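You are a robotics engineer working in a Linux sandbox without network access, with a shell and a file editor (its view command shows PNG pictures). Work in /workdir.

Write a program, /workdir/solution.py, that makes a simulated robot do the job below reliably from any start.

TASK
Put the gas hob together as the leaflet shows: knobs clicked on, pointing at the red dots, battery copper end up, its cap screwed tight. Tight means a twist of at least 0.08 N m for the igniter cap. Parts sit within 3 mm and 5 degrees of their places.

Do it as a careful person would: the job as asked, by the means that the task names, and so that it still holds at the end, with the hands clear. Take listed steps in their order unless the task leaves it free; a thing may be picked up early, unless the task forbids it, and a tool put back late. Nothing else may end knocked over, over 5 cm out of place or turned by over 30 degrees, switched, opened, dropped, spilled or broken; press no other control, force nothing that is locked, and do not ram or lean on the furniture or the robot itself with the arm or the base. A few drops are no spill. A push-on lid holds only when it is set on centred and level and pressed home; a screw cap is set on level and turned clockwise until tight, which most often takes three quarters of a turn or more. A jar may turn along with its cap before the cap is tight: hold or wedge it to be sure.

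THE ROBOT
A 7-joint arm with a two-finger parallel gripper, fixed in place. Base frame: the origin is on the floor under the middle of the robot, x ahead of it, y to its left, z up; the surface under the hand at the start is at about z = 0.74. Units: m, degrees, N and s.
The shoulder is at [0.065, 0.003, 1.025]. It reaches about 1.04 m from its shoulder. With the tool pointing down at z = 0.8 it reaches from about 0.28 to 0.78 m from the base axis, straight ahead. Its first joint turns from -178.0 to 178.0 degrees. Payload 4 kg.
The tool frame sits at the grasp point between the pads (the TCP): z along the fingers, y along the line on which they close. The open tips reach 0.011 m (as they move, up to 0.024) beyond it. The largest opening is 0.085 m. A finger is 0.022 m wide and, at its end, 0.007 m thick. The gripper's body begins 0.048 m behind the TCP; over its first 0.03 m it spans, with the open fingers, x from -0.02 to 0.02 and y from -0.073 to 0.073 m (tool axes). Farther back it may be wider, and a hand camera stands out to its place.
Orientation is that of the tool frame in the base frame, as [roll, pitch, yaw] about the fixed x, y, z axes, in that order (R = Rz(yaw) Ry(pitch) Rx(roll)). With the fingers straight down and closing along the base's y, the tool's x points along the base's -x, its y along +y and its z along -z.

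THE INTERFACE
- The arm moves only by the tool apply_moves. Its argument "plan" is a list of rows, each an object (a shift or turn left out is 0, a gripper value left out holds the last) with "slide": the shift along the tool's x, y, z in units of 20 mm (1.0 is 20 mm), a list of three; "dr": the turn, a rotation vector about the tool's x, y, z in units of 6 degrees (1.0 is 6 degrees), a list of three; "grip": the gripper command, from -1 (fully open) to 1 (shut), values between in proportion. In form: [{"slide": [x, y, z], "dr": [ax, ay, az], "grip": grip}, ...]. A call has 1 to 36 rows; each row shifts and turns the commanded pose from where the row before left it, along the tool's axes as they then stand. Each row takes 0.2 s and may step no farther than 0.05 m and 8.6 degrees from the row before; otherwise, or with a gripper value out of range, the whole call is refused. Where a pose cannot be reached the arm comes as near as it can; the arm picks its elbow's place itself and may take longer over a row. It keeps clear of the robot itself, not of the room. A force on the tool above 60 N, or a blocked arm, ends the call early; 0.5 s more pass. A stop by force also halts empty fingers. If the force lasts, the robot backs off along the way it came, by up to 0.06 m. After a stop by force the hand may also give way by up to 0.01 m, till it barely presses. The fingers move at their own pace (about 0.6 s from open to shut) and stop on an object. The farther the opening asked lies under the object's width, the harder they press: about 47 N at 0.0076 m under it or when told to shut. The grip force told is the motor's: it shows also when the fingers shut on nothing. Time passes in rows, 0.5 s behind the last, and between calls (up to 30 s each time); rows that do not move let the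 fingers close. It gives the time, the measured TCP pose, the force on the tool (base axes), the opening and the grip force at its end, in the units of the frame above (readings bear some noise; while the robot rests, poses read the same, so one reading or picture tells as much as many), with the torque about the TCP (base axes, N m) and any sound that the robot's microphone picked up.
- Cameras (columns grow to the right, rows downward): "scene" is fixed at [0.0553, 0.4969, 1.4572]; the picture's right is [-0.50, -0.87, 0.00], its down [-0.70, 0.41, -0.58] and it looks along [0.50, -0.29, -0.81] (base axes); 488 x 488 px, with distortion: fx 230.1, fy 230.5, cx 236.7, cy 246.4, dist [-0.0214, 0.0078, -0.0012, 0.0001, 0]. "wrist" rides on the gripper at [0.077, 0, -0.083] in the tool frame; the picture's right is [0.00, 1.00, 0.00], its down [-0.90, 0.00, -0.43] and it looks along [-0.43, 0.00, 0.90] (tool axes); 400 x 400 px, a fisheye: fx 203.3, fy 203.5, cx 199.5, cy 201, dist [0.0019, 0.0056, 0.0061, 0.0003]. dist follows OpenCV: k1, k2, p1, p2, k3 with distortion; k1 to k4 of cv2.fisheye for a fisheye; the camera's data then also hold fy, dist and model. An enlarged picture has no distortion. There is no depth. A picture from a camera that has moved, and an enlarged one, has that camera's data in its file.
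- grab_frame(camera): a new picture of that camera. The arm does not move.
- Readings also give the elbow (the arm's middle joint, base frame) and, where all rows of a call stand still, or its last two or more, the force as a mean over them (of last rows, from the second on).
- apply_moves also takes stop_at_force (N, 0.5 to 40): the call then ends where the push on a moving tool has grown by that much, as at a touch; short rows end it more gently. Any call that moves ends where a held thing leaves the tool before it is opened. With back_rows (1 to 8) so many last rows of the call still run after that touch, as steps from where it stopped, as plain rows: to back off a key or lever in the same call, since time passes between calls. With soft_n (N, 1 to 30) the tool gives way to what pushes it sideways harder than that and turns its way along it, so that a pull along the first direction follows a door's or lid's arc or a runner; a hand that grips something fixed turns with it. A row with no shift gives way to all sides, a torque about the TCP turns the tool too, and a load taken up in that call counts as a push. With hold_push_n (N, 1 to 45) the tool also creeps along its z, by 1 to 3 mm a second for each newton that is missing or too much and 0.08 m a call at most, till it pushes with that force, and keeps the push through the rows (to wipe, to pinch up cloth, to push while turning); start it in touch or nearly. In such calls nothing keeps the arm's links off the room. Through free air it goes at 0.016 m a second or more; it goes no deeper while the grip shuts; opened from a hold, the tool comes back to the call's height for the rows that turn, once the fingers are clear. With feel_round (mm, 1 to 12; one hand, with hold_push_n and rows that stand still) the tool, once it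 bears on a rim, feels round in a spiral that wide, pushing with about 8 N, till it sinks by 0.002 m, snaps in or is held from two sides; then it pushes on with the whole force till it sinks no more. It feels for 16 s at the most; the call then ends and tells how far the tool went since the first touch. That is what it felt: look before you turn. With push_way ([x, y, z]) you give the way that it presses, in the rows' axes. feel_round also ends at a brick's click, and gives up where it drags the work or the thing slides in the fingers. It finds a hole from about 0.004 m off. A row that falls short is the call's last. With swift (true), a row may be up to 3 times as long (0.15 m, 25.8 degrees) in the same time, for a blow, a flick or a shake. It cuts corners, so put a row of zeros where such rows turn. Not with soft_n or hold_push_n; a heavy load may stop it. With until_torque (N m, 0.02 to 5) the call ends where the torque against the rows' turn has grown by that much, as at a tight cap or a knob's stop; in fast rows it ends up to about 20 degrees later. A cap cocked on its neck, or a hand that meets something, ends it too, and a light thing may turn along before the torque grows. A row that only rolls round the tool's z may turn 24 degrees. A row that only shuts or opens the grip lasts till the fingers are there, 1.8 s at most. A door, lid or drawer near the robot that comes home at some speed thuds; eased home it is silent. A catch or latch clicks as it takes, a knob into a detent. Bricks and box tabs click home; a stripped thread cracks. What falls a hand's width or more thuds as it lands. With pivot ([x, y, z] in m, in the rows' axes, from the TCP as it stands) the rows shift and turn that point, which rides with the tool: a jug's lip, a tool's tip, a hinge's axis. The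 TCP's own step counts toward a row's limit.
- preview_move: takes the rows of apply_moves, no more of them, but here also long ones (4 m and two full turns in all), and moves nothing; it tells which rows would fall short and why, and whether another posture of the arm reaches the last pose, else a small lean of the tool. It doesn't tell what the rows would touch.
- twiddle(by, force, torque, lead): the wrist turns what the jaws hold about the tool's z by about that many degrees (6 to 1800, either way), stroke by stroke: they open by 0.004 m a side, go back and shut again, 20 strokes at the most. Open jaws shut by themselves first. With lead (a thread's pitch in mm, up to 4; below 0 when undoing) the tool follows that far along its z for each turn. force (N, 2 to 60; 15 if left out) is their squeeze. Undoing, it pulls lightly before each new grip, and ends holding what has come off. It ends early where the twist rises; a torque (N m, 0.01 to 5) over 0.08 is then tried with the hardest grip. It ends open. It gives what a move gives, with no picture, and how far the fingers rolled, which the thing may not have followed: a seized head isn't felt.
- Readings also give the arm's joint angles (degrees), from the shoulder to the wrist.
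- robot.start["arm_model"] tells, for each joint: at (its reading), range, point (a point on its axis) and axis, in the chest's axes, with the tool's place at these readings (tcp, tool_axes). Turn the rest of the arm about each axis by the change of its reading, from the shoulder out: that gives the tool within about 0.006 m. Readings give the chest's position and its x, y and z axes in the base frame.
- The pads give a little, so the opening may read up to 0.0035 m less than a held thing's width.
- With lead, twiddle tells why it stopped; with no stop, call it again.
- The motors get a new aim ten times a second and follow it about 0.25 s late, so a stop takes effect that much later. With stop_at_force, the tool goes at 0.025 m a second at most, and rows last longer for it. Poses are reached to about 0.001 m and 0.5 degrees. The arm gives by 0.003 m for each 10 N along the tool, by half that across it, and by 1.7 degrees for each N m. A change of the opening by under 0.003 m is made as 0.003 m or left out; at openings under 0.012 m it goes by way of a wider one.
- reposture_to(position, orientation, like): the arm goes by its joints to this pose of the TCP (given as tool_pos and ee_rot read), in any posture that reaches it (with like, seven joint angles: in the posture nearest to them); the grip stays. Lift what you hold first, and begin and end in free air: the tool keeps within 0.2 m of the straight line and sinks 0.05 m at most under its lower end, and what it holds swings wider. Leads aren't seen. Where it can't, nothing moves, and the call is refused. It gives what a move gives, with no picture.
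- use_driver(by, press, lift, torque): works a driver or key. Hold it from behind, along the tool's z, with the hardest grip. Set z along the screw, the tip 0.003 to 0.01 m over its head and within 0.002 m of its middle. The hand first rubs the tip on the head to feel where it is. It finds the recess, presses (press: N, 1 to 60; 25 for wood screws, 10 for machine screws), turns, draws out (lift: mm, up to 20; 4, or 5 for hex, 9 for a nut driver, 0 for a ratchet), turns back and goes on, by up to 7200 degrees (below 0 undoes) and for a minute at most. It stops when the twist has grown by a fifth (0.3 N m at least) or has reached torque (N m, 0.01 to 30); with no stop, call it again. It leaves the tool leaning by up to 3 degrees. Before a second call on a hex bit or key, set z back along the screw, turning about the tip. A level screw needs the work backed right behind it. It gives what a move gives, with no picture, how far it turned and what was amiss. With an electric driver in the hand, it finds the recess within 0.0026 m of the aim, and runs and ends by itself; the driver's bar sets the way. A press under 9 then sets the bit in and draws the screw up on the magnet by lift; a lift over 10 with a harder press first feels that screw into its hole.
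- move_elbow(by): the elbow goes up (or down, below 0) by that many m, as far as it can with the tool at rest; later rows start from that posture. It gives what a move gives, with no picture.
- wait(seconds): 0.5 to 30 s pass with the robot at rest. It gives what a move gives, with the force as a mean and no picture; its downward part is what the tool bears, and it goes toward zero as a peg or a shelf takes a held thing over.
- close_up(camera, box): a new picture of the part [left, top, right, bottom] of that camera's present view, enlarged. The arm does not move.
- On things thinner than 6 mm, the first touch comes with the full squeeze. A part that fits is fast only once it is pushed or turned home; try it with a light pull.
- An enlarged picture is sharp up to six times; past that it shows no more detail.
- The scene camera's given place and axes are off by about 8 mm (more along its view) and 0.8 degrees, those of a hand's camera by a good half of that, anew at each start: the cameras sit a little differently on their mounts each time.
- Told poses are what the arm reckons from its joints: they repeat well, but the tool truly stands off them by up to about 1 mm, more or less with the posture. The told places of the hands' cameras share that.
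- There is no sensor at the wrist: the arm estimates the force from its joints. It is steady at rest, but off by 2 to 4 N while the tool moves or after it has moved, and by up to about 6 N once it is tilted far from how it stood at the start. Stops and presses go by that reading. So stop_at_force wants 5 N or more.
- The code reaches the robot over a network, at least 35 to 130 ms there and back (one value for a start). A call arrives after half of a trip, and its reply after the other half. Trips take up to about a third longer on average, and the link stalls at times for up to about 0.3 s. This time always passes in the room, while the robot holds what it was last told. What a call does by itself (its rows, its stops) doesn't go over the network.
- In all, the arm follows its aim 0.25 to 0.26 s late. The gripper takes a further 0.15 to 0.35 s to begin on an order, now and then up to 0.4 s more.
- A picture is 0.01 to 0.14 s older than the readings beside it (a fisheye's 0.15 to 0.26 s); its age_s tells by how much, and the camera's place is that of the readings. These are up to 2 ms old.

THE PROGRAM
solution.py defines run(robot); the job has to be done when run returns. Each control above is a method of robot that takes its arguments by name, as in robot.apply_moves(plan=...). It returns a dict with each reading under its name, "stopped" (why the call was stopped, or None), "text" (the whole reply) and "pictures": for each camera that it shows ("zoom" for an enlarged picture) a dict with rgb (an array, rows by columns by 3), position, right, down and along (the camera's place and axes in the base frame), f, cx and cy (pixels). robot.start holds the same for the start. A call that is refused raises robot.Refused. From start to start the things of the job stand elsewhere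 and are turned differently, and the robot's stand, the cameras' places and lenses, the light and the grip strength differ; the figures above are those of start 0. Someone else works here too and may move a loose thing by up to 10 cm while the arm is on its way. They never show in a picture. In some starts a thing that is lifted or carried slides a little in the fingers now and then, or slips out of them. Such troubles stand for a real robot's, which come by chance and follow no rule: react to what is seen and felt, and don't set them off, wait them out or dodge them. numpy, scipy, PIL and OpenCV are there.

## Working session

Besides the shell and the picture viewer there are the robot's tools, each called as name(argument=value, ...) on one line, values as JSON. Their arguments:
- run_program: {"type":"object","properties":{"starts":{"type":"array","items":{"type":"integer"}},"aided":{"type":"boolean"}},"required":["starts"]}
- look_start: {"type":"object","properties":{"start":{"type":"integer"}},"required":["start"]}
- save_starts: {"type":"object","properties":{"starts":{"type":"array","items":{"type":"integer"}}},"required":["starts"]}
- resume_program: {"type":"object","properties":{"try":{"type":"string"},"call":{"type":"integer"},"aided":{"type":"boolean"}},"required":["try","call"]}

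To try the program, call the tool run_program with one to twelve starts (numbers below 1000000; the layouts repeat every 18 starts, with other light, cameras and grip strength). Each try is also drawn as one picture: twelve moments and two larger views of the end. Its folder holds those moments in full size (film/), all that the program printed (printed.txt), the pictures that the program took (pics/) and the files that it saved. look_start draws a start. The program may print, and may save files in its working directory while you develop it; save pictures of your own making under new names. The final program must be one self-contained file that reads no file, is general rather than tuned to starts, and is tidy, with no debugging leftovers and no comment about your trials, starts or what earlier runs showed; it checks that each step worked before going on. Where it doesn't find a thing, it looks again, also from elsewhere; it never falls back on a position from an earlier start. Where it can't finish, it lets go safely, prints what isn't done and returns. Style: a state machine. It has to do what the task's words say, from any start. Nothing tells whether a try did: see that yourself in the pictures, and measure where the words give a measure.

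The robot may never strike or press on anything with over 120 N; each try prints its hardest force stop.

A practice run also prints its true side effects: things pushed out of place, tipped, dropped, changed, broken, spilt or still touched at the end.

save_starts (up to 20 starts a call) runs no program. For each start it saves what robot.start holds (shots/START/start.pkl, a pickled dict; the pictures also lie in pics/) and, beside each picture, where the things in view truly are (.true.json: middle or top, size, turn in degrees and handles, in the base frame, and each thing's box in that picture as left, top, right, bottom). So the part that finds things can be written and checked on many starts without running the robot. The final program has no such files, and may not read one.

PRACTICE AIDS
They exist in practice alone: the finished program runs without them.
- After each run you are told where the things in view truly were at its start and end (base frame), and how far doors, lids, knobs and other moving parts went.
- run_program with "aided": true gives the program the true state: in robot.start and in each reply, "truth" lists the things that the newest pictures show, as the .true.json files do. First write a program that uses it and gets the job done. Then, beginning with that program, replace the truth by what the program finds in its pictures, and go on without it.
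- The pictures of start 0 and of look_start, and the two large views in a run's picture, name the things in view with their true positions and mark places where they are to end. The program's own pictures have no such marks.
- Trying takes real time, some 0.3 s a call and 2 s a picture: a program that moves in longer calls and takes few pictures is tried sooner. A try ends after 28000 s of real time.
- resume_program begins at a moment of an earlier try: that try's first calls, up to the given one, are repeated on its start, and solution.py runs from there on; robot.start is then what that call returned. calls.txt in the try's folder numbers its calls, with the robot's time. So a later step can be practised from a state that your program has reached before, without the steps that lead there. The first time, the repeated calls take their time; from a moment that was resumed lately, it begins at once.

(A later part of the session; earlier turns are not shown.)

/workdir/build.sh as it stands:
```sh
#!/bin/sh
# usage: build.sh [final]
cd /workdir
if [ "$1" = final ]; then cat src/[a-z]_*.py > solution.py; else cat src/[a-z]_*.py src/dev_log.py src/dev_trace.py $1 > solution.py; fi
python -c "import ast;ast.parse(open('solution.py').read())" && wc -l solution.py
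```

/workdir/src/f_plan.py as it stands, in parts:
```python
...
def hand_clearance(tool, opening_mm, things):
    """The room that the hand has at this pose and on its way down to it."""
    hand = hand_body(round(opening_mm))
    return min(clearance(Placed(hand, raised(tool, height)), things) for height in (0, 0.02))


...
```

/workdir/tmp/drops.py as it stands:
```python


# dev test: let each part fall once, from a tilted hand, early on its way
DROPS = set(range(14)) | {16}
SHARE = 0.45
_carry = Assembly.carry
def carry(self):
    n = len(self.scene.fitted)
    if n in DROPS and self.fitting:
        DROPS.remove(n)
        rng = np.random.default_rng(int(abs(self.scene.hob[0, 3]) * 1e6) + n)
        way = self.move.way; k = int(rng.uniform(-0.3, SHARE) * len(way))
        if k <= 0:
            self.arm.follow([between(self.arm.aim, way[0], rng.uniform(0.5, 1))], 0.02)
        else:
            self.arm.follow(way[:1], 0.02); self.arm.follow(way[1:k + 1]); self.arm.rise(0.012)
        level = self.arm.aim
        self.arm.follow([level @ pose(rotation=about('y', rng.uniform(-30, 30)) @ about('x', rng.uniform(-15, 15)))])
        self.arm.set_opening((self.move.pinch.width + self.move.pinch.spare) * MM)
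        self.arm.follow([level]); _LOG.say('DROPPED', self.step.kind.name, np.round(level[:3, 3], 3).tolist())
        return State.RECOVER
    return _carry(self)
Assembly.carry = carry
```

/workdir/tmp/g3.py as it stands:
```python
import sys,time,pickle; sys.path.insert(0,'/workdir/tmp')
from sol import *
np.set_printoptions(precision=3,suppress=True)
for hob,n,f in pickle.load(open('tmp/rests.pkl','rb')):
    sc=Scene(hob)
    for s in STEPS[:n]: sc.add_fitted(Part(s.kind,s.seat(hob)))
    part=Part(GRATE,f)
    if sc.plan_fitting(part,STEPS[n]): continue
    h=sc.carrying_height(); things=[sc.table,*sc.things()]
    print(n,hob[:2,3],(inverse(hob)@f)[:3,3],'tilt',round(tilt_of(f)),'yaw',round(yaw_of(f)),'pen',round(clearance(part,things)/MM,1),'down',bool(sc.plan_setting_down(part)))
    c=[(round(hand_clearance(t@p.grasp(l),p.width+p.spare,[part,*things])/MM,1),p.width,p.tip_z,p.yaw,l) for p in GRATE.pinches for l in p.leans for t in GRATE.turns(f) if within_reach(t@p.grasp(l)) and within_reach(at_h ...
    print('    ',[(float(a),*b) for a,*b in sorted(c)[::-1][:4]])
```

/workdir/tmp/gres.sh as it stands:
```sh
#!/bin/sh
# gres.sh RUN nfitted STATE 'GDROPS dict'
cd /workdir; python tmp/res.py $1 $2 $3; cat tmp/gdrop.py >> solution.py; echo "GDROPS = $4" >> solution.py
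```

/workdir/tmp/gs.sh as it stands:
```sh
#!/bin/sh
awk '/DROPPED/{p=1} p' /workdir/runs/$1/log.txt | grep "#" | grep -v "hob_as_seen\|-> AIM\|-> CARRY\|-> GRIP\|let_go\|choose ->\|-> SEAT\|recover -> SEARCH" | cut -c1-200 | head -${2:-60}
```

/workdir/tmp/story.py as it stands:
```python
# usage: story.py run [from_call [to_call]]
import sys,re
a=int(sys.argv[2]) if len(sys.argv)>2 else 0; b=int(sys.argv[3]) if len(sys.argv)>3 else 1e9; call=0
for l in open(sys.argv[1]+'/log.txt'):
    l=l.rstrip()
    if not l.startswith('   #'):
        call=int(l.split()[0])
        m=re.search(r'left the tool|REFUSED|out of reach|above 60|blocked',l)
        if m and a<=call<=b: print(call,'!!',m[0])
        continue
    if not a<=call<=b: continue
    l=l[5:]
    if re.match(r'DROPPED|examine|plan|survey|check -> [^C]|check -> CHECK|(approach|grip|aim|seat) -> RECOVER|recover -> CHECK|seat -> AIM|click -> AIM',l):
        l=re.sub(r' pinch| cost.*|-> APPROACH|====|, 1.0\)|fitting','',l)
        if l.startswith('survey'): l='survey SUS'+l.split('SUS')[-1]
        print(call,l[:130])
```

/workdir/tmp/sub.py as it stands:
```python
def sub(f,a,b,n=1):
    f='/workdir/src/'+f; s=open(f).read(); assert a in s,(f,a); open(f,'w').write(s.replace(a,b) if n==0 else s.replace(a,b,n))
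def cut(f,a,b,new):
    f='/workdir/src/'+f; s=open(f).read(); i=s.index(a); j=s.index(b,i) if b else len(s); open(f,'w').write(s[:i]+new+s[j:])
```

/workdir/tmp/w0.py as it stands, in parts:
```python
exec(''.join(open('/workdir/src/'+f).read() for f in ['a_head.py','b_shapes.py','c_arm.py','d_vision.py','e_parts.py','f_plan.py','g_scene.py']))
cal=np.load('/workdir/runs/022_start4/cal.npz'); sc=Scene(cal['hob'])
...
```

resume_program(try="031_start14", call=278)

```text
start 14: the program ran to its end; ended at 1283 s after 148 calls; force stops 0; side effects: none; picture: runs/041_start14/film.png
truly, at the start (base frame, m): large burner crown middle [0.361, 0.668, 0.749], turned 111.0 degrees; large burner cap middle [0.455, -0.376, 0.747], turned -104.0 degrees; medium burner crown middle [0.437, 0.409, 0.749], turned -86.0 degrees; medium burner cap middle [0.413, -0.292, 0.747], turned -92.0 degrees; small burner crown middle [0.336, 0.214, 0.749], turned -128.0 degrees; small burner cap middle [0.337, -0.205, 0.747], turned 33.0 degrees; medium burner crown middle [0.352, 0.421, 0.749], turned 107.0 degrees; medium burner cap middle [0.335, -0.335, 0.747], turned -173.0 degrees; pan grate middle [0.74, 0.459, 0.761], turned -90.0 degrees; pan grate middle [0.665, -0.337, 0.761], turned -91.0 degrees; coffee pot trivet middle [0.422, -0.547, 0.746], turned 7.0 degrees; igniter battery middle [0.548, -0.489, 0.765], turned 1.0 degrees; hob knob middle [0.328, 0.579, 0.751], turned -158.0 degrees; hob knob middle [0.511, 0.384, 0.751], turned -88.0 degrees; hob knob middle [0.599, 0.625, 0.751], turned -62.0 degrees; hob knob middle [0.444, 0.61, 0.751], turned 179.0 degrees
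truly, at the end (base frame, m): large burner crown middle [0.477, 0.195, 0.821], turned 69.0 degrees; large burner cap middle [0.477, 0.195, 0.832], turned -29.0 degrees; medium burner crown middle [0.623, 0.195, 0.821], turned -115.0 degrees; medium burner cap middle [0.623, 0.195, 0.832], turned -32.0 degrees; small burner crown middle [0.476, -0.005, 0.821], turned -145.0 degrees; small burner cap middle [0.477, -0.005, 0.832], turned 48.0 degrees; medium burner crown middle [0.624, -0.005, 0.821], turned 47.0 degrees; medium burner cap middle [0.623, -0.005, 0.832], turned -128.0 degrees; pan grate middle [0.55, 0.194, 0.831], turned 90.0 degrees; pan grate middle [0.551, -0.006, 0.831], turned -90.0 degrees; coffee pot trivet middle [0.478, -0.005, 0.85], turned 30.0 degrees; hob knob middle [0.55, -0.155, 0.824], turned -90.0 degrees; hob knob middle [0.611, -0.155, 0.824], turned -89.0 degrees; hob knob middle [0.428, -0.155, 0.824], turned -90.0 degrees; hob knob middle [0.489, -0.155, 0.824], turned -90.0 degrees; igniter cap middle [0.672, -0.155, 0.828], turned 34.0 degrees
The grate has slipped out of the fingers.
The grate has slipped out of the fingers.
The trivet has slipped out of the fingers.
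```

```bash
cd /workdir && tmp/gs.sh 041_start14
```

```text
   # DROPPED grate [0.522, 0.295, 0.907]
   # search -> CHOOSE 5.5s ([('grate', 0, 0.666, -0.337, 0.74, 0.97)], 'SUS', [[0.522, 0.295, 0.81], [0.551, 0.358, 0.74], [0.63, 0.23, 0.81], [0.701, 0.244, 0.81]])
   # examine -> PLAN 50.8s ('grate', 0, 22, 0.551, 0.306, 0.776, 1.0)
   # plan -> APPROACH 0.3s ==== grate at [0.551, 0.306, 0.776] fitting True pinch w6 yaw90 lean 0 cost 18.4
   # approach fit s0.93 v0.66 d [-0.3, -0.8, 0.0] r [0.0, -0.0, -0.0]
   # grip -> RECOVER 0.0s 
   # search -> CHOOSE 4.2s ([('grate', 0, 0.666, -0.337, 0.74, 0.97)], 'SUS', [[0.551, 0.343, 0.74], [0.703, 0.312, 0.74], [0.436, 0.374, 0.74], [0.552, 0.308, 0.74], [0.696, 0.391, 0.74], [0.635, 0.4
   # examine -> PLAN 53.0s ('grate', 0, 22, 0.551, 0.305, 0.775, 1.0)
   # plan -> APPROACH 0.3s ==== grate at [0.551, 0.305, 0.775] fitting True pinch w6 yaw90 lean 0 cost 18.4
   # approach fit s0.82 v0.66 d [-0.5, -0.7, 0.0] r [-0.0, 0.0, 0.1]
   # grip -> RECOVER 0.0s 
   # search -> CHOOSE 4.2s ([('grate', 0, 0.666, -0.337, 0.74, 0.97)], 'SUS', [[0.55, 0.342, 0.74], [0.39, 0.326, 0.74], [0.544, 0.317, 0.74], [0.695, 0.318, 0.74], [0.462, 0.358, 0.74], [0.561, 0.407
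   # examine -> PLAN 52.0s ('grate', 0, 22, 0.551, 0.305, 0.776, 1.0)
   # plan -> APPROACH 0.3s ==== grate at [0.551, 0.305, 0.776] fitting True pinch w6 yaw90 lean 0 cost 18.4
   # approach fit s0.83 v0.65 d [-0.1, -0.1, 0.0] r [-0.0, -0.0, -0.1]
   # grip -> RECOVER 0.0s 
   # search -> CHOOSE 3.9s ([('grate', 0, 0.666, -0.337, 0.74, 0.97)], 'SUS', [[0.551, 0.342, 0.74], [0.375, 0.306, 0.74], [0.541, 0.314, 0.74], [0.697, 0.317, 0.74], [0.405, 0.315, 0.74], [0.534, 0.4
   # examine -> PLAN 51.4s ('grate', 0, 22, 0.551, 0.305, 0.776, 1.0)
   # plan -> APPROACH 0.3s ==== grate at [0.551, 0.305, 0.776] fitting True pinch w6 yaw90 lean 0 cost 18.4
   # approach fit s0.93 v0.67 d [-0.4, -0.3, 0.0] r [0.0, -0.0, -0.1]
   # held s0.82 v0.86 d [0.1, -0.0, -0.2] r [0.3, -0.1, 0.2]
   # seat -> LET_GO 0.0s height left -0.3
   # check -> CHOOSE 0.2s 
   # plan -> APPROACH 0.1s ==== grate at [0.666, -0.337, 0.74] fitting True pinch w30 yaw135 lean 0 cost 0.7
   # approach fit s0.98 v0.68 d [-0.4, -0.4, 0.0] r [0.0, 0.0, -0.0]
   # DROPPED grate [0.55, -0.171, 0.914]
   # search -> CHOOSE 7.1s ([], 'SUS', [[0.55, -0.171, 0.81], [0.52, -0.309, 0.74], [0.68, -0.248, 0.74], [0.368, -0.237, 0.74], [0.531, -0.229, 0.74], [0.406, -0.214, 0.74], [0.7, -0.171, 0.81], [0.3
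   # examine -> PLAN 51.7s ('grate', 0, 26, 0.543, -0.206, 0.781, 1.0)
   # plan -> APPROACH 0.2s ==== grate at [0.543, -0.206, 0.781] fitting True pinch w6 yaw90 lean 10 cost 6.1
   # approach fit s0.88 v0.92 d [-0.3, 0.3, 0.0] r [-0.0, -0.0, 0.1]
   # held s0.81 v0.67 d [0.1, 0.1, -0.2] r [-0.7, 0.1, 0.2]
   # seat -> LET_GO 0.0s height left -0.6
   # check -> CHOOSE 0.2s 
   # plan -> APPROACH 0.2s ==== trivet at [0.422, -0.548, 0.74] fitting True pinch w56 yaw0 lean 0 cost 3.1
   # approach fit s0.75 v1.00 d [-0.4, 0.3, 0.0] r [0.0, 0.0, -0.8]
   # DROPPED trivet [0.469, -0.083, 0.889]
   # search -> CHOOSE 7.9s ([], 'SUS', [[0.47, -0.084, 0.81]])
   # examine -> PLAN 10.4s ('trivet', 0, 0, 0.469, -0.084, 0.852, 1.0)
   # plan -> APPROACH 0.2s ==== trivet at [0.469, -0.084, 0.852] fitting True pinch w56 yaw0 lean 0 cost 3.2
   # approach fit s0.75 v1.00 d [-0.1, 0.2, 0.0] r [-0.0, 0.0, 0.1]
   # held s0.80 v0.80 d [-0.2, -0.3, 0.2] r [0.1, -0.2, -0.2]
   # seat -> LET_GO 0.0s height left 0.0
   # check -> CHOOSE 0.3s 
   # finish -> DONE 0.0s 
```

```bash
cd /workdir; grep -B6 "grip -> RECOVER" runs/041_start14/log.txt | grep -v "#\|close_up" | cut -c1-250;  grep -B3 -m1 "grip -> CARRY" runs/041_start14/log.txt | cut -c1-100 >/dev/null; grep -A5 "approach fit s0.93 v0.67" runs/041_start14/log.txt | cut -c1-250
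```

```text
43 apply plan=30 t892.6 [550.4, 343.7, 863.9] [179.9, -22.2, -89.8] F [1.1, -0.3, -3.0] M [0.0, 0.03, -0.03] w 30.0 g 0.0 q [52, 62, 30, 44, -8, 90, -124]  
45 apply plan=13 stop_at_force=6 t895.8 [551.0, 342.6, 831.4] [179.9, -22.2, -89.7] F [0.5, 0.4, -0.9] M [0.02, -0.08, 0.04] w 30.0 g 0.1 q [53, 64, 29, 46, -8, 87, -124] stopped in row 11: the force on the tool changed by as much  
--
54 apply plan=30 t953.5 [550.7, 342.8, 863.1] [-179.9, -22.0, -90.2] F [0.0, -1.3, -1.4] M [0.17, 0.06, 0.16] w 30.0 g 0.0 q [52, 62, 28, 45, -7, 90, -124]  
56 apply plan=13 stop_at_force=6 t956.5 [550.3, 343.2, 831.4] [-179.9, -22.0, -90.2] F [0.1, -0.6, -0.7] M [0.24, 0.09, 0.03] w 30.0 g 0.1 q [52, 64, 28, 47, -7, 86, -125] stopped in row 12: the force on the tool changed by as much  
--
65 apply plan=30 t1010.5 [550.5, 342.3, 864.9] [179.6, -22.3, -89.6] F [1.0, 0.3, -2.8] M [-0.05, 0.02, 0.21] w 30.0 g 0.0 q [52, 62, 30, 44, -8, 91, -123]  
67 apply plan=14 stop_at_force=6 t1013.7 [550.9, 342.6, 830.8] [179.6, -22.3, -90.0] F [0.7, 0.5, -2.9] M [0.03, 0.16, 0.12] w 30.0 g 0.1 q [53, 65, 30, 46, -9, 87, -124] stopped in row 13: the force on the tool changed by as much  
   # approach fit s0.93 v0.67 d [-0.4, -0.3, 0.0] r [0.0, -0.0, -0.1]
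   # approach -> GRIP 0.1s 
78 apply plan=13 stop_at_force=6 t1071.6 [550.1, 342.5, 816.0] [179.8, -22.0, -89.9] F [1.9, -0.1, -1.2] M [0.06, 0.21, 0.03] w 30.0 g 0.0 q [53, 65, 30, 48, -10, 85, -124]  
79 apply plan=3 t1073.2 [550.2, 342.7, 816.3] [179.9, -21.9, -89.9] F [2.2, 0.0, -0.5] M [0.04, 0.18, 0.01] w 5.9 g 43.3 q [53, 65, 30, 48, -10, 85, -124]  
   # grip -> CARRY 0.0s 
80 apply plan=30 t1079.7 [549.9, 343.4, 936.2] [-179.9, -22.0, -90.0] F [0.3, -1.1, -12.0] M [0.13, -0.06, -0.05] w 5.9 g 43.4 q [52, 59, 31, 37, -8, 100, -122]  
```

```bash
cd /workdir && cat > tmp/ed.py <<'EOF'
exec(open('/workdir/tmp/sub.py').read())
sub('f_plan.py','for height in (0, 0.02))','for height in np.linspace(0, 0.02, 4))')
EOF
python tmp/ed.py; ./build.sh final >/dev/null && cp solution.py tmp/sol.py && python tmp/g3.py; tmp/gres.sh 031_10 14 CHOOSE '{14: [0.05, 0.2], 15: [0.1], 16: [0.14, 0.03]}'
```

```text
1680 solution.py
```

resume_program(try="031_start10", call=277)

```text
start 10: the program ran to its end; ended at 1267 s after 160 calls; force stops 0; side effects: none; picture: runs/042_start10/film.png
truly, at the start (base frame, m): large burner crown middle [0.338, 0.28, 0.749], turned -68.0 degrees; large burner cap middle [0.37, -0.46, 0.747], turned -175.0 degrees; medium burner crown middle [0.305, 0.425, 0.749], turned -65.0 degrees; medium burner cap middle [0.427, -0.357, 0.747], turned -86.0 degrees; small burner crown middle [0.3, 0.179, 0.749], turned -8.0 degrees; small burner cap middle [0.285, -0.332, 0.747], turned -123.0 degrees; medium burner crown middle [0.485, 0.475, 0.749], turned 7.0 degrees; medium burner cap middle [0.292, -0.435, 0.747], turned 89.0 degrees; pan grate middle [0.657, 0.324, 0.761], turned -87.0 degrees; pan grate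 middle [0.627, -0.442, 0.761], turned -90.0 degrees; coffee pot trivet middle [0.356, -0.646, 0.746], turned 112.0 degrees; igniter battery middle [0.422, -0.52, 0.765], turned 124.0 degrees; hob knob middle [0.394, 0.371, 0.751], turned -107.0 degrees; hob knob middle [0.467, 0.405, 0.751], turned -68.0 degrees; hob knob middle [0.378, 0.548, 0.751], turned 160.0 degrees; hob knob middle [0.567, 0.527, 0.751], turned 89.0 degrees
truly, at the end (base frame, m): large burner crown middle [0.428, 0.095, 0.821], turned -97.0 degrees; large burner cap middle [0.429, 0.095, 0.832], turned -101.0 degrees; medium burner crown middle [0.574, -0.105, 0.821], turned -139.0 degrees; medium burner cap middle [0.573, 0.095, 0.832], turned -11.0 degrees; small burner crown middle [0.427, -0.105, 0.821], turned -25.0 degrees; small burner cap middle [0.426, -0.105, 0.832], turned -48.0 degrees; medium burner crown middle [0.573, 0.094, 0.821], turned -65.0 degrees; medium burner cap middle [0.574, -0.106, 0.832], turned 173.0 degrees; pan grate middle [0.5, 0.095, 0.831], turned 90.0 degrees; pan grate middle [0.501, -0.106, 0.831], turned -90.0 degrees; coffee pot trivet middle [0.427, -0.105, 0.85], turned 149.0 degrees; hob knob middle [0.561, -0.255, 0.824], turned -90.0 degrees; hob knob middle [0.5, -0.255, 0.824], turned -90.0 degrees; hob knob middle [0.378, -0.255, 0.824], turned -90.0 degrees; hob knob middle [0.439, -0.255, 0.824], turned -90.0 degrees; igniter cap middle [0.622, -0.255, 0.828], turned 55.0 degrees
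The grate has slipped out of the fingers.
The grate has slipped out of the fingers.
The grate has slipped out of the fingers.
The trivet has slipped out of the fingers.
The trivet has slipped out of the fingers.
```

```bash
cd /workdir && tmp/gs.sh 042_start10
```

```text
   # DROPPED grate [0.5, 0.128, 0.905]
   # search -> CHOOSE 8.0s ([('grate', 0, 0.626, -0.441, 0.74, 0.97)], 'SUS', [[0.5, 0.128, 0.81], [0.523, 0.273, 0.74], [0.592, 0.127, 0.81], [0.627, 0.177, 0.81]])
   # examine -> PLAN 54.0s ('grate', 0, 21, 0.485, 0.212, 0.776, 1.0)
   # plan -> APPROACH 0.2s ==== grate at [0.485, 0.212, 0.776] fitting True pinch w6 yaw0 lean 10 cost 5.1
   # approach fit s0.69 v0.68 d [-0.3, 0.8, 0.0] r [0.0, -0.1, 0.1]
   # DROPPED grate [0.462, 0.23, 0.938]
   # search -> CHOOSE 4.3s ([('grate', 0, 0.626, -0.441, 0.74, 0.97)], 'SUS', [[0.462, 0.23, 0.74], [0.493, 0.273, 0.74], [0.493, 0.209, 0.74], [0.407, 0.245, 0.74]])
   # examine -> PLAN 57.2s ('grate', 0, 22, 0.488, 0.206, 0.776, 1.0)
   # plan -> APPROACH 0.3s ==== grate at [0.488, 0.206, 0.776] fitting True pinch w6 yaw90 lean 10 cost 9.3
   # approach fit s0.93 v0.62 d [0.2, 0.5, 0.0] r [-0.0, -0.0, -0.1]
   # grip -> RECOVER 0.0s 
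   # search -> CHOOSE 4.5s ([('grate', 0, 0.626, -0.441, 0.74, 0.97)], 'SUS', [[0.488, 0.246, 0.74], [0.324, 0.23, 0.74], [0.479, 0.218, 0.74], [0.63, 0.218, 0.74], [0.488, 0.305, 0.74], [0.481, 0.257
   # examine -> PLAN 55.0s ('grate', 0, 22, 0.487, 0.206, 0.774, 1.0)
   # plan -> APPROACH 0.3s ==== grate at [0.487, 0.206, 0.774] fitting True pinch w6 yaw90 lean 10 cost 9.2
   # approach fit s0.64 v0.62 d [0.8, 0.8, 0.0] r [-0.0, -0.0, -0.1]
   # held s0.87 v0.81 d [-0.5, 0.9, 0.7] r [0.5, 0.0, -0.0]
   # seat -> LET_GO 0.0s height left -0.3
   # check -> CHOOSE 0.2s 
   # plan -> APPROACH 0.1s ==== grate at [0.627, -0.441, 0.74] fitting True pinch w6 yaw0 lean 10 cost 2.8
   # approach fit s0.99 v0.66 d [-1.0, -0.1, 0.0] r [0.0, 0.0, 0.0]
   # DROPPED grate [0.474, -0.172, 0.914]
   # search -> CHOOSE 9.0s ([], 'SUS', [[0.474, -0.172, 0.81], [0.531, -0.273, 0.81], [0.592, -0.272, 0.81], [0.648, -0.145, 0.81], [0.548, -0.069, 0.81]])
   # examine -> PLAN 56.1s ('grate', 0, 0, 0.5, -0.172, 0.81, 1.0)
   # plan -> APPROACH 0.1s ==== grate at [0.5, -0.172, 0.81] fitting True pinch w30 yaw135 lean 0 cost 0.6
   # approach fit s0.65 v0.68 d [-0.9, -0.9, 0.0] r [0.0, -0.0, -0.0]
   # held s0.82 v0.70 d [0.5, 0.5, 0.9] r [0.8, 0.3, -0.1]
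   # seat -> LET_GO 0.0s height left -0.6
   # check -> CHOOSE 0.2s 
   # plan -> APPROACH 0.3s ==== trivet at [0.356, -0.646, 0.74] fitting True pinch w56 yaw0 lean 10 cost 5.6
   # approach fit s0.78 v1.00 d [-0.2, 0.6, 0.0] r [0.0, 0.0, 0.5]
   # DROPPED trivet [0.376, -0.22, 0.89]
   # search -> CHOOSE 6.3s ([], 'SUS', [[0.376, -0.22, 0.81], [0.31, -0.21, 0.74]])
   # examine -> CHOOSE 11.4s None
   # examine -> PLAN 11.2s ('trivet', 0, 14, 0.378, -0.218, 0.84, 1.0)
   # plan -> APPROACH 0.4s ==== trivet at [0.378, -0.218, 0.84] fitting True pinch w56 yaw0 lean 0 cost 4.0
   # approach fit s0.62 v0.99 d [0.2, 0.3, 0.0] r [-0.3, -0.1, 1.1]
   # DROPPED trivet [0.419, -0.13, 0.888]
   # search -> CHOOSE 9.5s ([], 'SUS', [[0.418, -0.13, 0.81]])
   # examine -> PLAN 12.0s ('trivet', 0, 9, 0.418, -0.129, 0.85, 1.0)
   # plan -> APPROACH 0.7s ==== trivet at [0.418, -0.129, 0.85] fitting True pinch w56 yaw0 lean 0 cost 4.4
   # approach fit s0.73 v0.99 d [0.2, 0.3, 0.0] r [0.0, -0.0, 0.2]
   # held s0.78 v0.79 d [-0.7, 1.7, -0.4] r [0.6, 0.7, 0.3]
   # seat -> LET_GO 0.0s height left 0.1
   # check -> CHOOSE 0.3s 
   # finish -> DONE 0.0s 
```

```bash
cd /workdir && cp -r src old/src_042 && ./build.sh tmp/drops.py
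```

```text
1683 solution.py
```

run_program(starts=[20,45,48])

```text
start 20: the program ran to its end; ended at 1445 s after 519 calls; force stops 0; side effects: hob cap2 on the floor; hob crown3 was dropped, not set down; hob cap2 was dropped, not set down; hob cap3 was dropped, not set down; picture: runs/043_start20/film.png
truly, at the start (base frame, m): large burner crown middle [0.275, 0.228, 0.749], turned 177.0 degrees; large burner cap middle [0.367, -0.44, 0.747], turned -115.0 degrees; medium burner crown middle [0.263, 0.428, 0.749], turned -19.0 degrees; medium burner cap middle [0.346, -0.296, 0.747], turned -89.0 degrees; small burner crown middle [0.27, 0.319, 0.749], turned -114.0 degrees; small burner cap middle [0.292, -0.205, 0.747], turned 177.0 degrees; medium burner crown middle [0.341, 0.371, 0.749], turned -6.0 degrees; medium burner cap middle [0.272, -0.398, 0.747], turned 131.0 degrees; pan grate middle [0.618, 0.435, 0.761], turned -89.0 degrees; pan grate middle [0.627, -0.378, 0.761], turned -88.0 degrees; coffee pot trivet middle [0.333, -0.568, 0.746], turned -9.0 degrees; igniter battery middle [0.509, -0.504, 0.765], turned 121.0 degrees; hob knob middle [0.4, 0.489, 0.751], turned -79.0 degrees; hob knob middle [0.285, 0.58, 0.751], turned 33.0 degrees; hob knob middle [0.355, 0.545, 0.751], turned -175.0 degrees; hob knob middle [0.528, 0.628, 0.751], turned 103.0 degrees
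truly, at the end (base frame, m): 
The large crown has slipped out of the fingers.
The medium crown has slipped out of the fingers.
The medium crown has slipped out of the fingers.
The small crown has slipped out of the fingers.
The large cap has slipped out of the fingers.
The medium cap has slipped out of the fingers.
The medium cap has slipped out of the fingers.
The small cap has slipped out of the fingers.
Not done: small cap, battery, igniter cap, knob, knob, knob, knob, grate, grate, trivet

start 45: the program ran to its end; ended at 740 s after 233 calls; force stops 0; side effects: hob crown3 is still touched; picture: runs/043_start45/film.png
truly, at the start (base frame, m): large burner crown middle [0.33, 0.255, 0.749], turned -44.0 degrees; large burner cap middle [0.444, -0.457, 0.747], turned -92.0 degrees; medium burner crown middle [0.427, 0.582, 0.749], turned -166.0 degrees; medium burner cap middle [0.452, -0.349, 0.747], turned -95.0 degrees; small burner crown middle [0.403, 0.501, 0.749], turned 81.0 degrees; small burner cap middle [0.326, -0.287, 0.747], turned -100.0 degrees; medium burner crown middle [0.437, 0.259, 0.749], turned -35.0 degrees; medium burner cap middle [0.355, -0.447, 0.747], turned -113.0 degrees; pan grate middle [0.684, 0.325, 0.761], turned -89.0 degrees; pan grate middle [0.68, -0.455, 0.761], turned -71.0 degrees; coffee pot trivet middle [0.41, -0.585, 0.746], turned 3.0 degrees; igniter battery middle [0.539, -0.656, 0.765], turned 130.0 degrees; hob knob middle [0.388, 0.421, 0.751], turned -165.0 degrees; hob knob middle [0.485, 0.449, 0.751], turned -130.0 degrees; hob knob middle [0.536, 0.582, 0.751], turned 5.0 degrees; hob knob middle [0.498, 0.521, 0.751], turned 125.0 degrees
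truly, at the end (base frame, m): large burner crown middle [0.478, 0.095, 0.821], turned -34.0 degrees; large burner cap middle [0.444, -0.457, 0.747], turned -92.0 degrees; medium burner crown middle [0.428, 0.584, 0.749], turned -166.0 degrees; medium burner cap middle [0.452, -0.349, 0.747], turned -95.0 degrees; small burner crown middle [0.403, 0.501, 0.749], turned 81.0 degrees; small burner cap middle [0.326, -0.287, 0.747], turned -100.0 degrees; medium burner crown middle [0.419, 0.0, 1.064], turned -57.0 degrees; medium burner cap middle [0.355, -0.447, 0.747], turned -113.0 degrees; pan grate middle [0.684, 0.325, 0.761], turned -89.0 degrees; pan grate middle [0.68, -0.455, 0.761], turned -71.0 degrees; coffee pot trivet middle [0.41, -0.585, 0.746], turned 3.0 degrees; igniter battery middle [0.539, -0.656, 0.765], turned 130.0 degrees; hob knob middle [0.388, 0.421, 0.751], turned -165.0 degrees; hob knob middle [0.485, 0.449, 0.751], turned -130.0 degrees; hob knob middle [0.536, 0.582, 0.751], turned 5.0 degrees; hob knob middle [0.498, 0.521, 0.751], turned 125.0 degrees
The large crown has slipped out of the fingers.
The large crown has slipped out of the fingers.
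The medium crown has slipped out of the fingers.
The medium crown has slipped out of the fingers.
Not done: medium crown, medium crown, small crown, large cap, medium cap, medium cap, small cap, battery, igniter cap, knob, knob, knob, knob, grate, grate, trivet

start 48: the program ran to its end; ended at 1871 s after 647 calls; force stops 0; side effects: hob cap1 on the floor; hob cap1 was dropped, not set down; hob crown1 was dropped, not set down; hob crown2 was dropped, not set down; picture: runs/043_start48/film.png
truly, at the start (base frame, m): large burner crown middle [0.44, 0.607, 0.749], turned 107.0 degrees; large burner cap middle [0.456, -0.412, 0.747], turned -103.0 degrees; medium burner crown middle [0.344, 0.613, 0.749], turned -74.0 degrees; medium burner cap middle [0.275, -0.266, 0.747], turned -93.0 degrees; small burner crown middle [0.305, 0.537, 0.749], turned 113.0 degrees; small burner cap middle [0.28, -0.384, 0.747], turned 123.0 degrees; medium burner crown middle [0.286, 0.128, 0.749], turned 107.0 degrees; medium burner cap middle [0.405, -0.322, 0.747], turned -147.0 degrees; pan grate middle [0.714, 0.481, 0.761], turned -153.0 degrees; pan grate middle [0.677, -0.417, 0.761], turned -72.0 degrees; coffee pot trivet middle [0.342, -0.53, 0.746], turned 100.0 degrees; igniter battery middle [0.523, -0.605, 0.765], turned 16.0 degrees; hob knob middle [0.376, 0.372, 0.751], turned -102.0 degrees; hob knob middle [0.304, 0.402, 0.751], turned -113.0 degrees; hob knob middle [0.479, 0.361, 0.751], turned -33.0 degrees; hob knob middle [0.405, 0.499, 0.751], turned -66.0 degrees
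truly, at the end (base frame, m): large burner crown middle [0.428, 0.145, 0.821], turned -139.0 degrees; large burner cap middle [0.428, 0.145, 0.832], turned -79.0 degrees; medium burner crown middle [0.403, -0.33, 0.749], turned 159.0 degrees; medium burner cap middle [-0.021, -0.264, 0.007], turned -45.0 degrees; small burner crown middle [0.427, -0.054, 0.821], turned 109.0 degrees; small burner cap middle [0.28, -0.384, 0.747], turned 123.0 degrees; medium burner crown middle [0.573, 0.145, 0.821], turned -164.0 degrees; medium burner cap middle [0.572, 0.145, 0.832], turned -141.0 degrees; pan grate middle [0.714, 0.481, 0.761], turned -153.0 degrees; pan grate middle [0.679, -0.415, 0.761], turned -74.0 degrees; coffee pot trivet middle [0.342, -0.53, 0.746], turned 100.0 degrees; igniter battery middle [0.523, -0.605, 0.765], turned 16.0 degrees; hob knob middle [0.415, 0.401, 0.751], turned -77.0 degrees; hob knob middle [0.304, 0.402, 0.751], turned -113.0 degrees; hob knob middle [0.479, 0.361, 0.751], turned -33.0 degrees; hob knob middle [0.451, 0.402, 0.751], turned -29.0 degrees
The large crown has slipped out of the fingers.
The medium crown has slipped out of the fingers.
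The medium crown has slipped out of the fingers.
The small crown has slipped out of the fingers.
The large cap has slipped out of the fingers.
The medium cap has slipped out of the fingers.
The medium cap has slipped out of the fingers.
Not done: medium cap, small cap, battery, igniter cap, knob, knob, knob, knob, grate, grate, trivet
```

```bash
cd /workdir; python tmp/story.py runs/043_start45 | cut -c1-170; echo; python tmp/story.py runs/043_start48 120 | cut -c1-170 | head -90
```

```text
33 survey SUS', [])
36 plan  1.0s  large crown at [0.331, 0.255, 0.74]  True w60 yaw0 lean 0
44 DROPPED large crown [0.331, 0.255, 0.819]
52 examine -> PLAN 6.8s ('large crown', 0, 0, 0.33, 0.25, 0.74
52 plan  1.0s  large crown at [0.33, 0.25, 0.74]  True w60 yaw0 lean 0
57 !! left the tool
65 examine -> PLAN 7.3s ('large crown', 0, 0, 0.337, 0.248, 0.74
65 plan  1.3s  large crown at [0.337, 0.248, 0.74]  True w60 yaw0 lean 0
78 plan  1.5s  medium crown at [0.437, 0.258, 0.74]  True w52 yaw0 lean 0
88 DROPPED medium crown [0.456, 0.229, 0.883]
96 examine -> PLAN 11.1s ('medium crown', 112, 180, 0.46, 0.239, 0.74, 0.8)
96 plan  32.7s  medium crown/112 at [0.46, 0.239, 0.74]  False w52 yaw180 lean 0
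101 !! left the tool
110 examine -> PLAN 10.4s ('medium crown', 112, 180, 0.46, 0.239, 0.74, 0.8)
110 plan  33.5s  medium crown/112 at [0.46, 0.239, 0.74]  False w52 yaw180 lean 0
128 examine -> PLAN 10.4s ('medium crown', 112, 180, 0.46, 0.28, 0.74, 0.8)
128 plan -> MAKE_ROOM 45.6s
144 examine -> PLAN 9.4s ('medium crown', 112, 180, 0.435, 0.28, 0.74, 0.8)
144 plan -> MAKE_ROOM 39.6s
160 examine -> PLAN 9.7s ('medium crown', 112, 180, 0.459, 0.28, 0.74, 0.8)
160 plan -> MAKE_ROOM 40.6s
176 examine -> CHOOSE 9.8s None
180 examine -> CHOOSE 9.3s None
182 plan  1.3s  medium crown at [0.427, 0.582, 0.74]  True w52 yaw0 lean 0
185 grip -> RECOVER 0.0s
191 plan  1.4s  medium crown at [0.428, 0.583, 0.74]  True w52 yaw0 lean 0
194 grip -> RECOVER 0.0s
200 plan  1.4s  medium crown at [0.428, 0.583, 0.74]  True w52 yaw0 lean 0
203 grip -> RECOVER 0.0s
209 plan  1.3s  medium crown at [0.428, 0.583, 0.74]  True w52 yaw0 lean 0
212 grip -> RECOVER 0.0s
218 plan  1.3s  medium crown at [0.428, 0.583, 0.74]  True w52 yaw0 lean 0
221 grip -> RECOVER 0.0s
227 plan  1.3s  medium crown at [0.429, 0.584, 0.74]  True w52 yaw0 lean 0
230 grip -> RECOVER 0.0s

126 DROPPED medium crown [0.39, 0.527, 0.883]
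135 examine -> CHOOSE 8.7s None
141 examine -> PLAN 8.0s ('medium crown', 112, 180, 0.388, 0.63, 0.74, 0.8)
141 plan  1.1s  medium crown/111 at [0.388, 0.63, 0.74]  False w52 yaw0 lean 58
160 examine -> PLAN 9.4s ('medium crown', 0, 0, 0.412, 0.457, 0.74
160 plan  1.3s  medium crown at [0.412, 0.457, 0.74]  True w52 yaw0 lean 0
173 plan  1.3s  small crown at [0.306, 0.537, 0.74]  True w42 yaw0 lean 0
183 DROPPED small crown [0.355, 0.346, 0.884]
190 plan  1.3s  small crown at [0.384, 0.369, 0.74]  True w42 yaw0 lean 0
204 plan  1.1s  large cap at [0.455, -0.413, 0.74]  True w62 yaw0 lean 0
212 DROPPED large cap [0.456, -0.413, 0.857]
221 examine -> PLAN 10.0s ('large cap', 0, 0, 0.489, -0.402, 0.74
221 plan  1.2s  large cap at [0.489, -0.402, 0.74]  True w62 yaw0 lean 0
235 plan  1.1s  medium cap at [0.405, -0.323, 0.74]  True w54 yaw0 lean 0
245 DROPPED medium cap [0.483, -0.212, 0.889]
253 examine -> PLAN 9.3s ('medium cap', 26, 26, 0.46, -0.209, 0.81, 0.8)
253 plan  7.1s  medium cap/25 at [0.46, -0.209, 0.81]  False w54 yaw180 lean 0
271 examine -> PLAN 9.3s ('medium cap', 0, 0, 0.44, -0.42, 0.74
271 plan  1.1s  medium cap at [0.44, -0.42, 0.74]  True w54 yaw0 lean 0
285 plan  1.0s  medium cap at [0.275, -0.267, 0.74]  True w54 yaw0 lean 0
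295 DROPPED medium cap [0.3, -0.244, 0.889]
303 examine -> CHOOSE 9.6s None
329 survey SUS', [])
357 survey SUS', [[0.686, 0.113, 0.74]])
362 examine -> CHOOSE 9.7s None
389 survey SUS', [[0.572, -0.06, 0.81]])
393 examine -> PLAN 9.3s ('medium cap', 112, 180, 0.573, -0.057, 0.823, 0.8)
393 plan  1.3s  medium cap/111 at [0.573, -0.057, 0.823]  False w54 yaw0 lean 62
411 examine -> PLAN 8.9s ('medium cap', 112, 180, 0.335, -0.322, 0.74, 0.8)
411 plan  28.7s  medium cap/111 at [0.335, -0.322, 0.74]  False w54 yaw180 lean 0
433 examine -> PLAN 8.7s ('medium cap', 112, 180, 0.384, -0.39, 0.74, 0.8)
433 plan  1.4s  medium cap/111 at [0.384, -0.39, 0.74]  False w54 yaw0 lean 62
451 examine -> PLAN 8.8s ('medium cap', 94, 162, 0.321, -0.331, 0.74, 0.8)
451 plan  5.0s  medium cap/94 at [0.321, -0.331, 0.74]  False w54 yaw180 lean 0
470 examine -> PLAN 9.1s ('medium cap', 112, 180, 0.412, -0.42, 0.751, 0.8)
470 plan  18.1s  medium cap/111 at [0.412, -0.42, 0.751]  False w54 yaw180 lean 0
490 examine -> PLAN 8.8s ('medium cap', 94, 162, 0.384, -0.395, 0.74, 0.8)
490 plan  1.3s  medium cap/94 at [0.384, -0.395, 0.74]  False w54 yaw0 lean 46
509 examine -> PLAN 9.2s ('medium cap', 92, 160, 0.405, -0.337, 0.74, 0.8)
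509 plan  6.7s  medium cap/91 at [0.405, -0.337, 0.74]  False w54 yaw180 lean 0
527 examine -> PLAN 8.9s ('medium cap', 112, 180, 0.409, -0.42, 0.75, 0.8)
527 plan  17.7s  medium cap/111 at [0.409, -0.42, 0.75]  False w54 yaw180 lean 0
546 examine -> PLAN 8.8s ('medium cap', 112, 180, 0.385, -0.394, 0.752, 0.8)
546 plan  1.3s  medium cap/111 at [0.385, -0.394, 0.752]  False w54 yaw0 lean 62
568 examine -> PLAN 8.6s ('medium cap', 112, 180, 0.331, -0.333, 0.74, 0.8)
568 plan  26.5s  medium cap/111 at [0.331, -0.333, 0.74]  False w54 yaw180 lean 0
589 examine -> PLAN 8.4s ('medium cap', 112, 180, 0.384, -0.393, 0.74, 0.8)
589 plan  1.3s  medium cap/111 at [0.384, -0.393, 0.74]  False w54 yaw0 lean 62
606 examine -> PLAN 8.3s ('medium cap', 112, 180, 0.321, -0.336, 0.751, 0.8)
606 plan  17.7s  medium cap/111 at [0.321, -0.336, 0.751]  False w54 yaw180 lean 0
624 examine -> PLAN 8.5s ('medium cap', 94, 162, 0.384, -0.393, 0.74, 0.8)
624 plan  1.2s  medium cap/93 at [0.384, -0.393, 0.74]  False w54 yaw0 lean 46
642 examine -> PLAN 9.0s ('medium cap', 97, 165, 0.402, -0.33, 0.74, 0.8)
642 plan  3.8s  medium cap/96 at [0.402, -0.33, 0.74]  False w54 yaw180 lean 0
```

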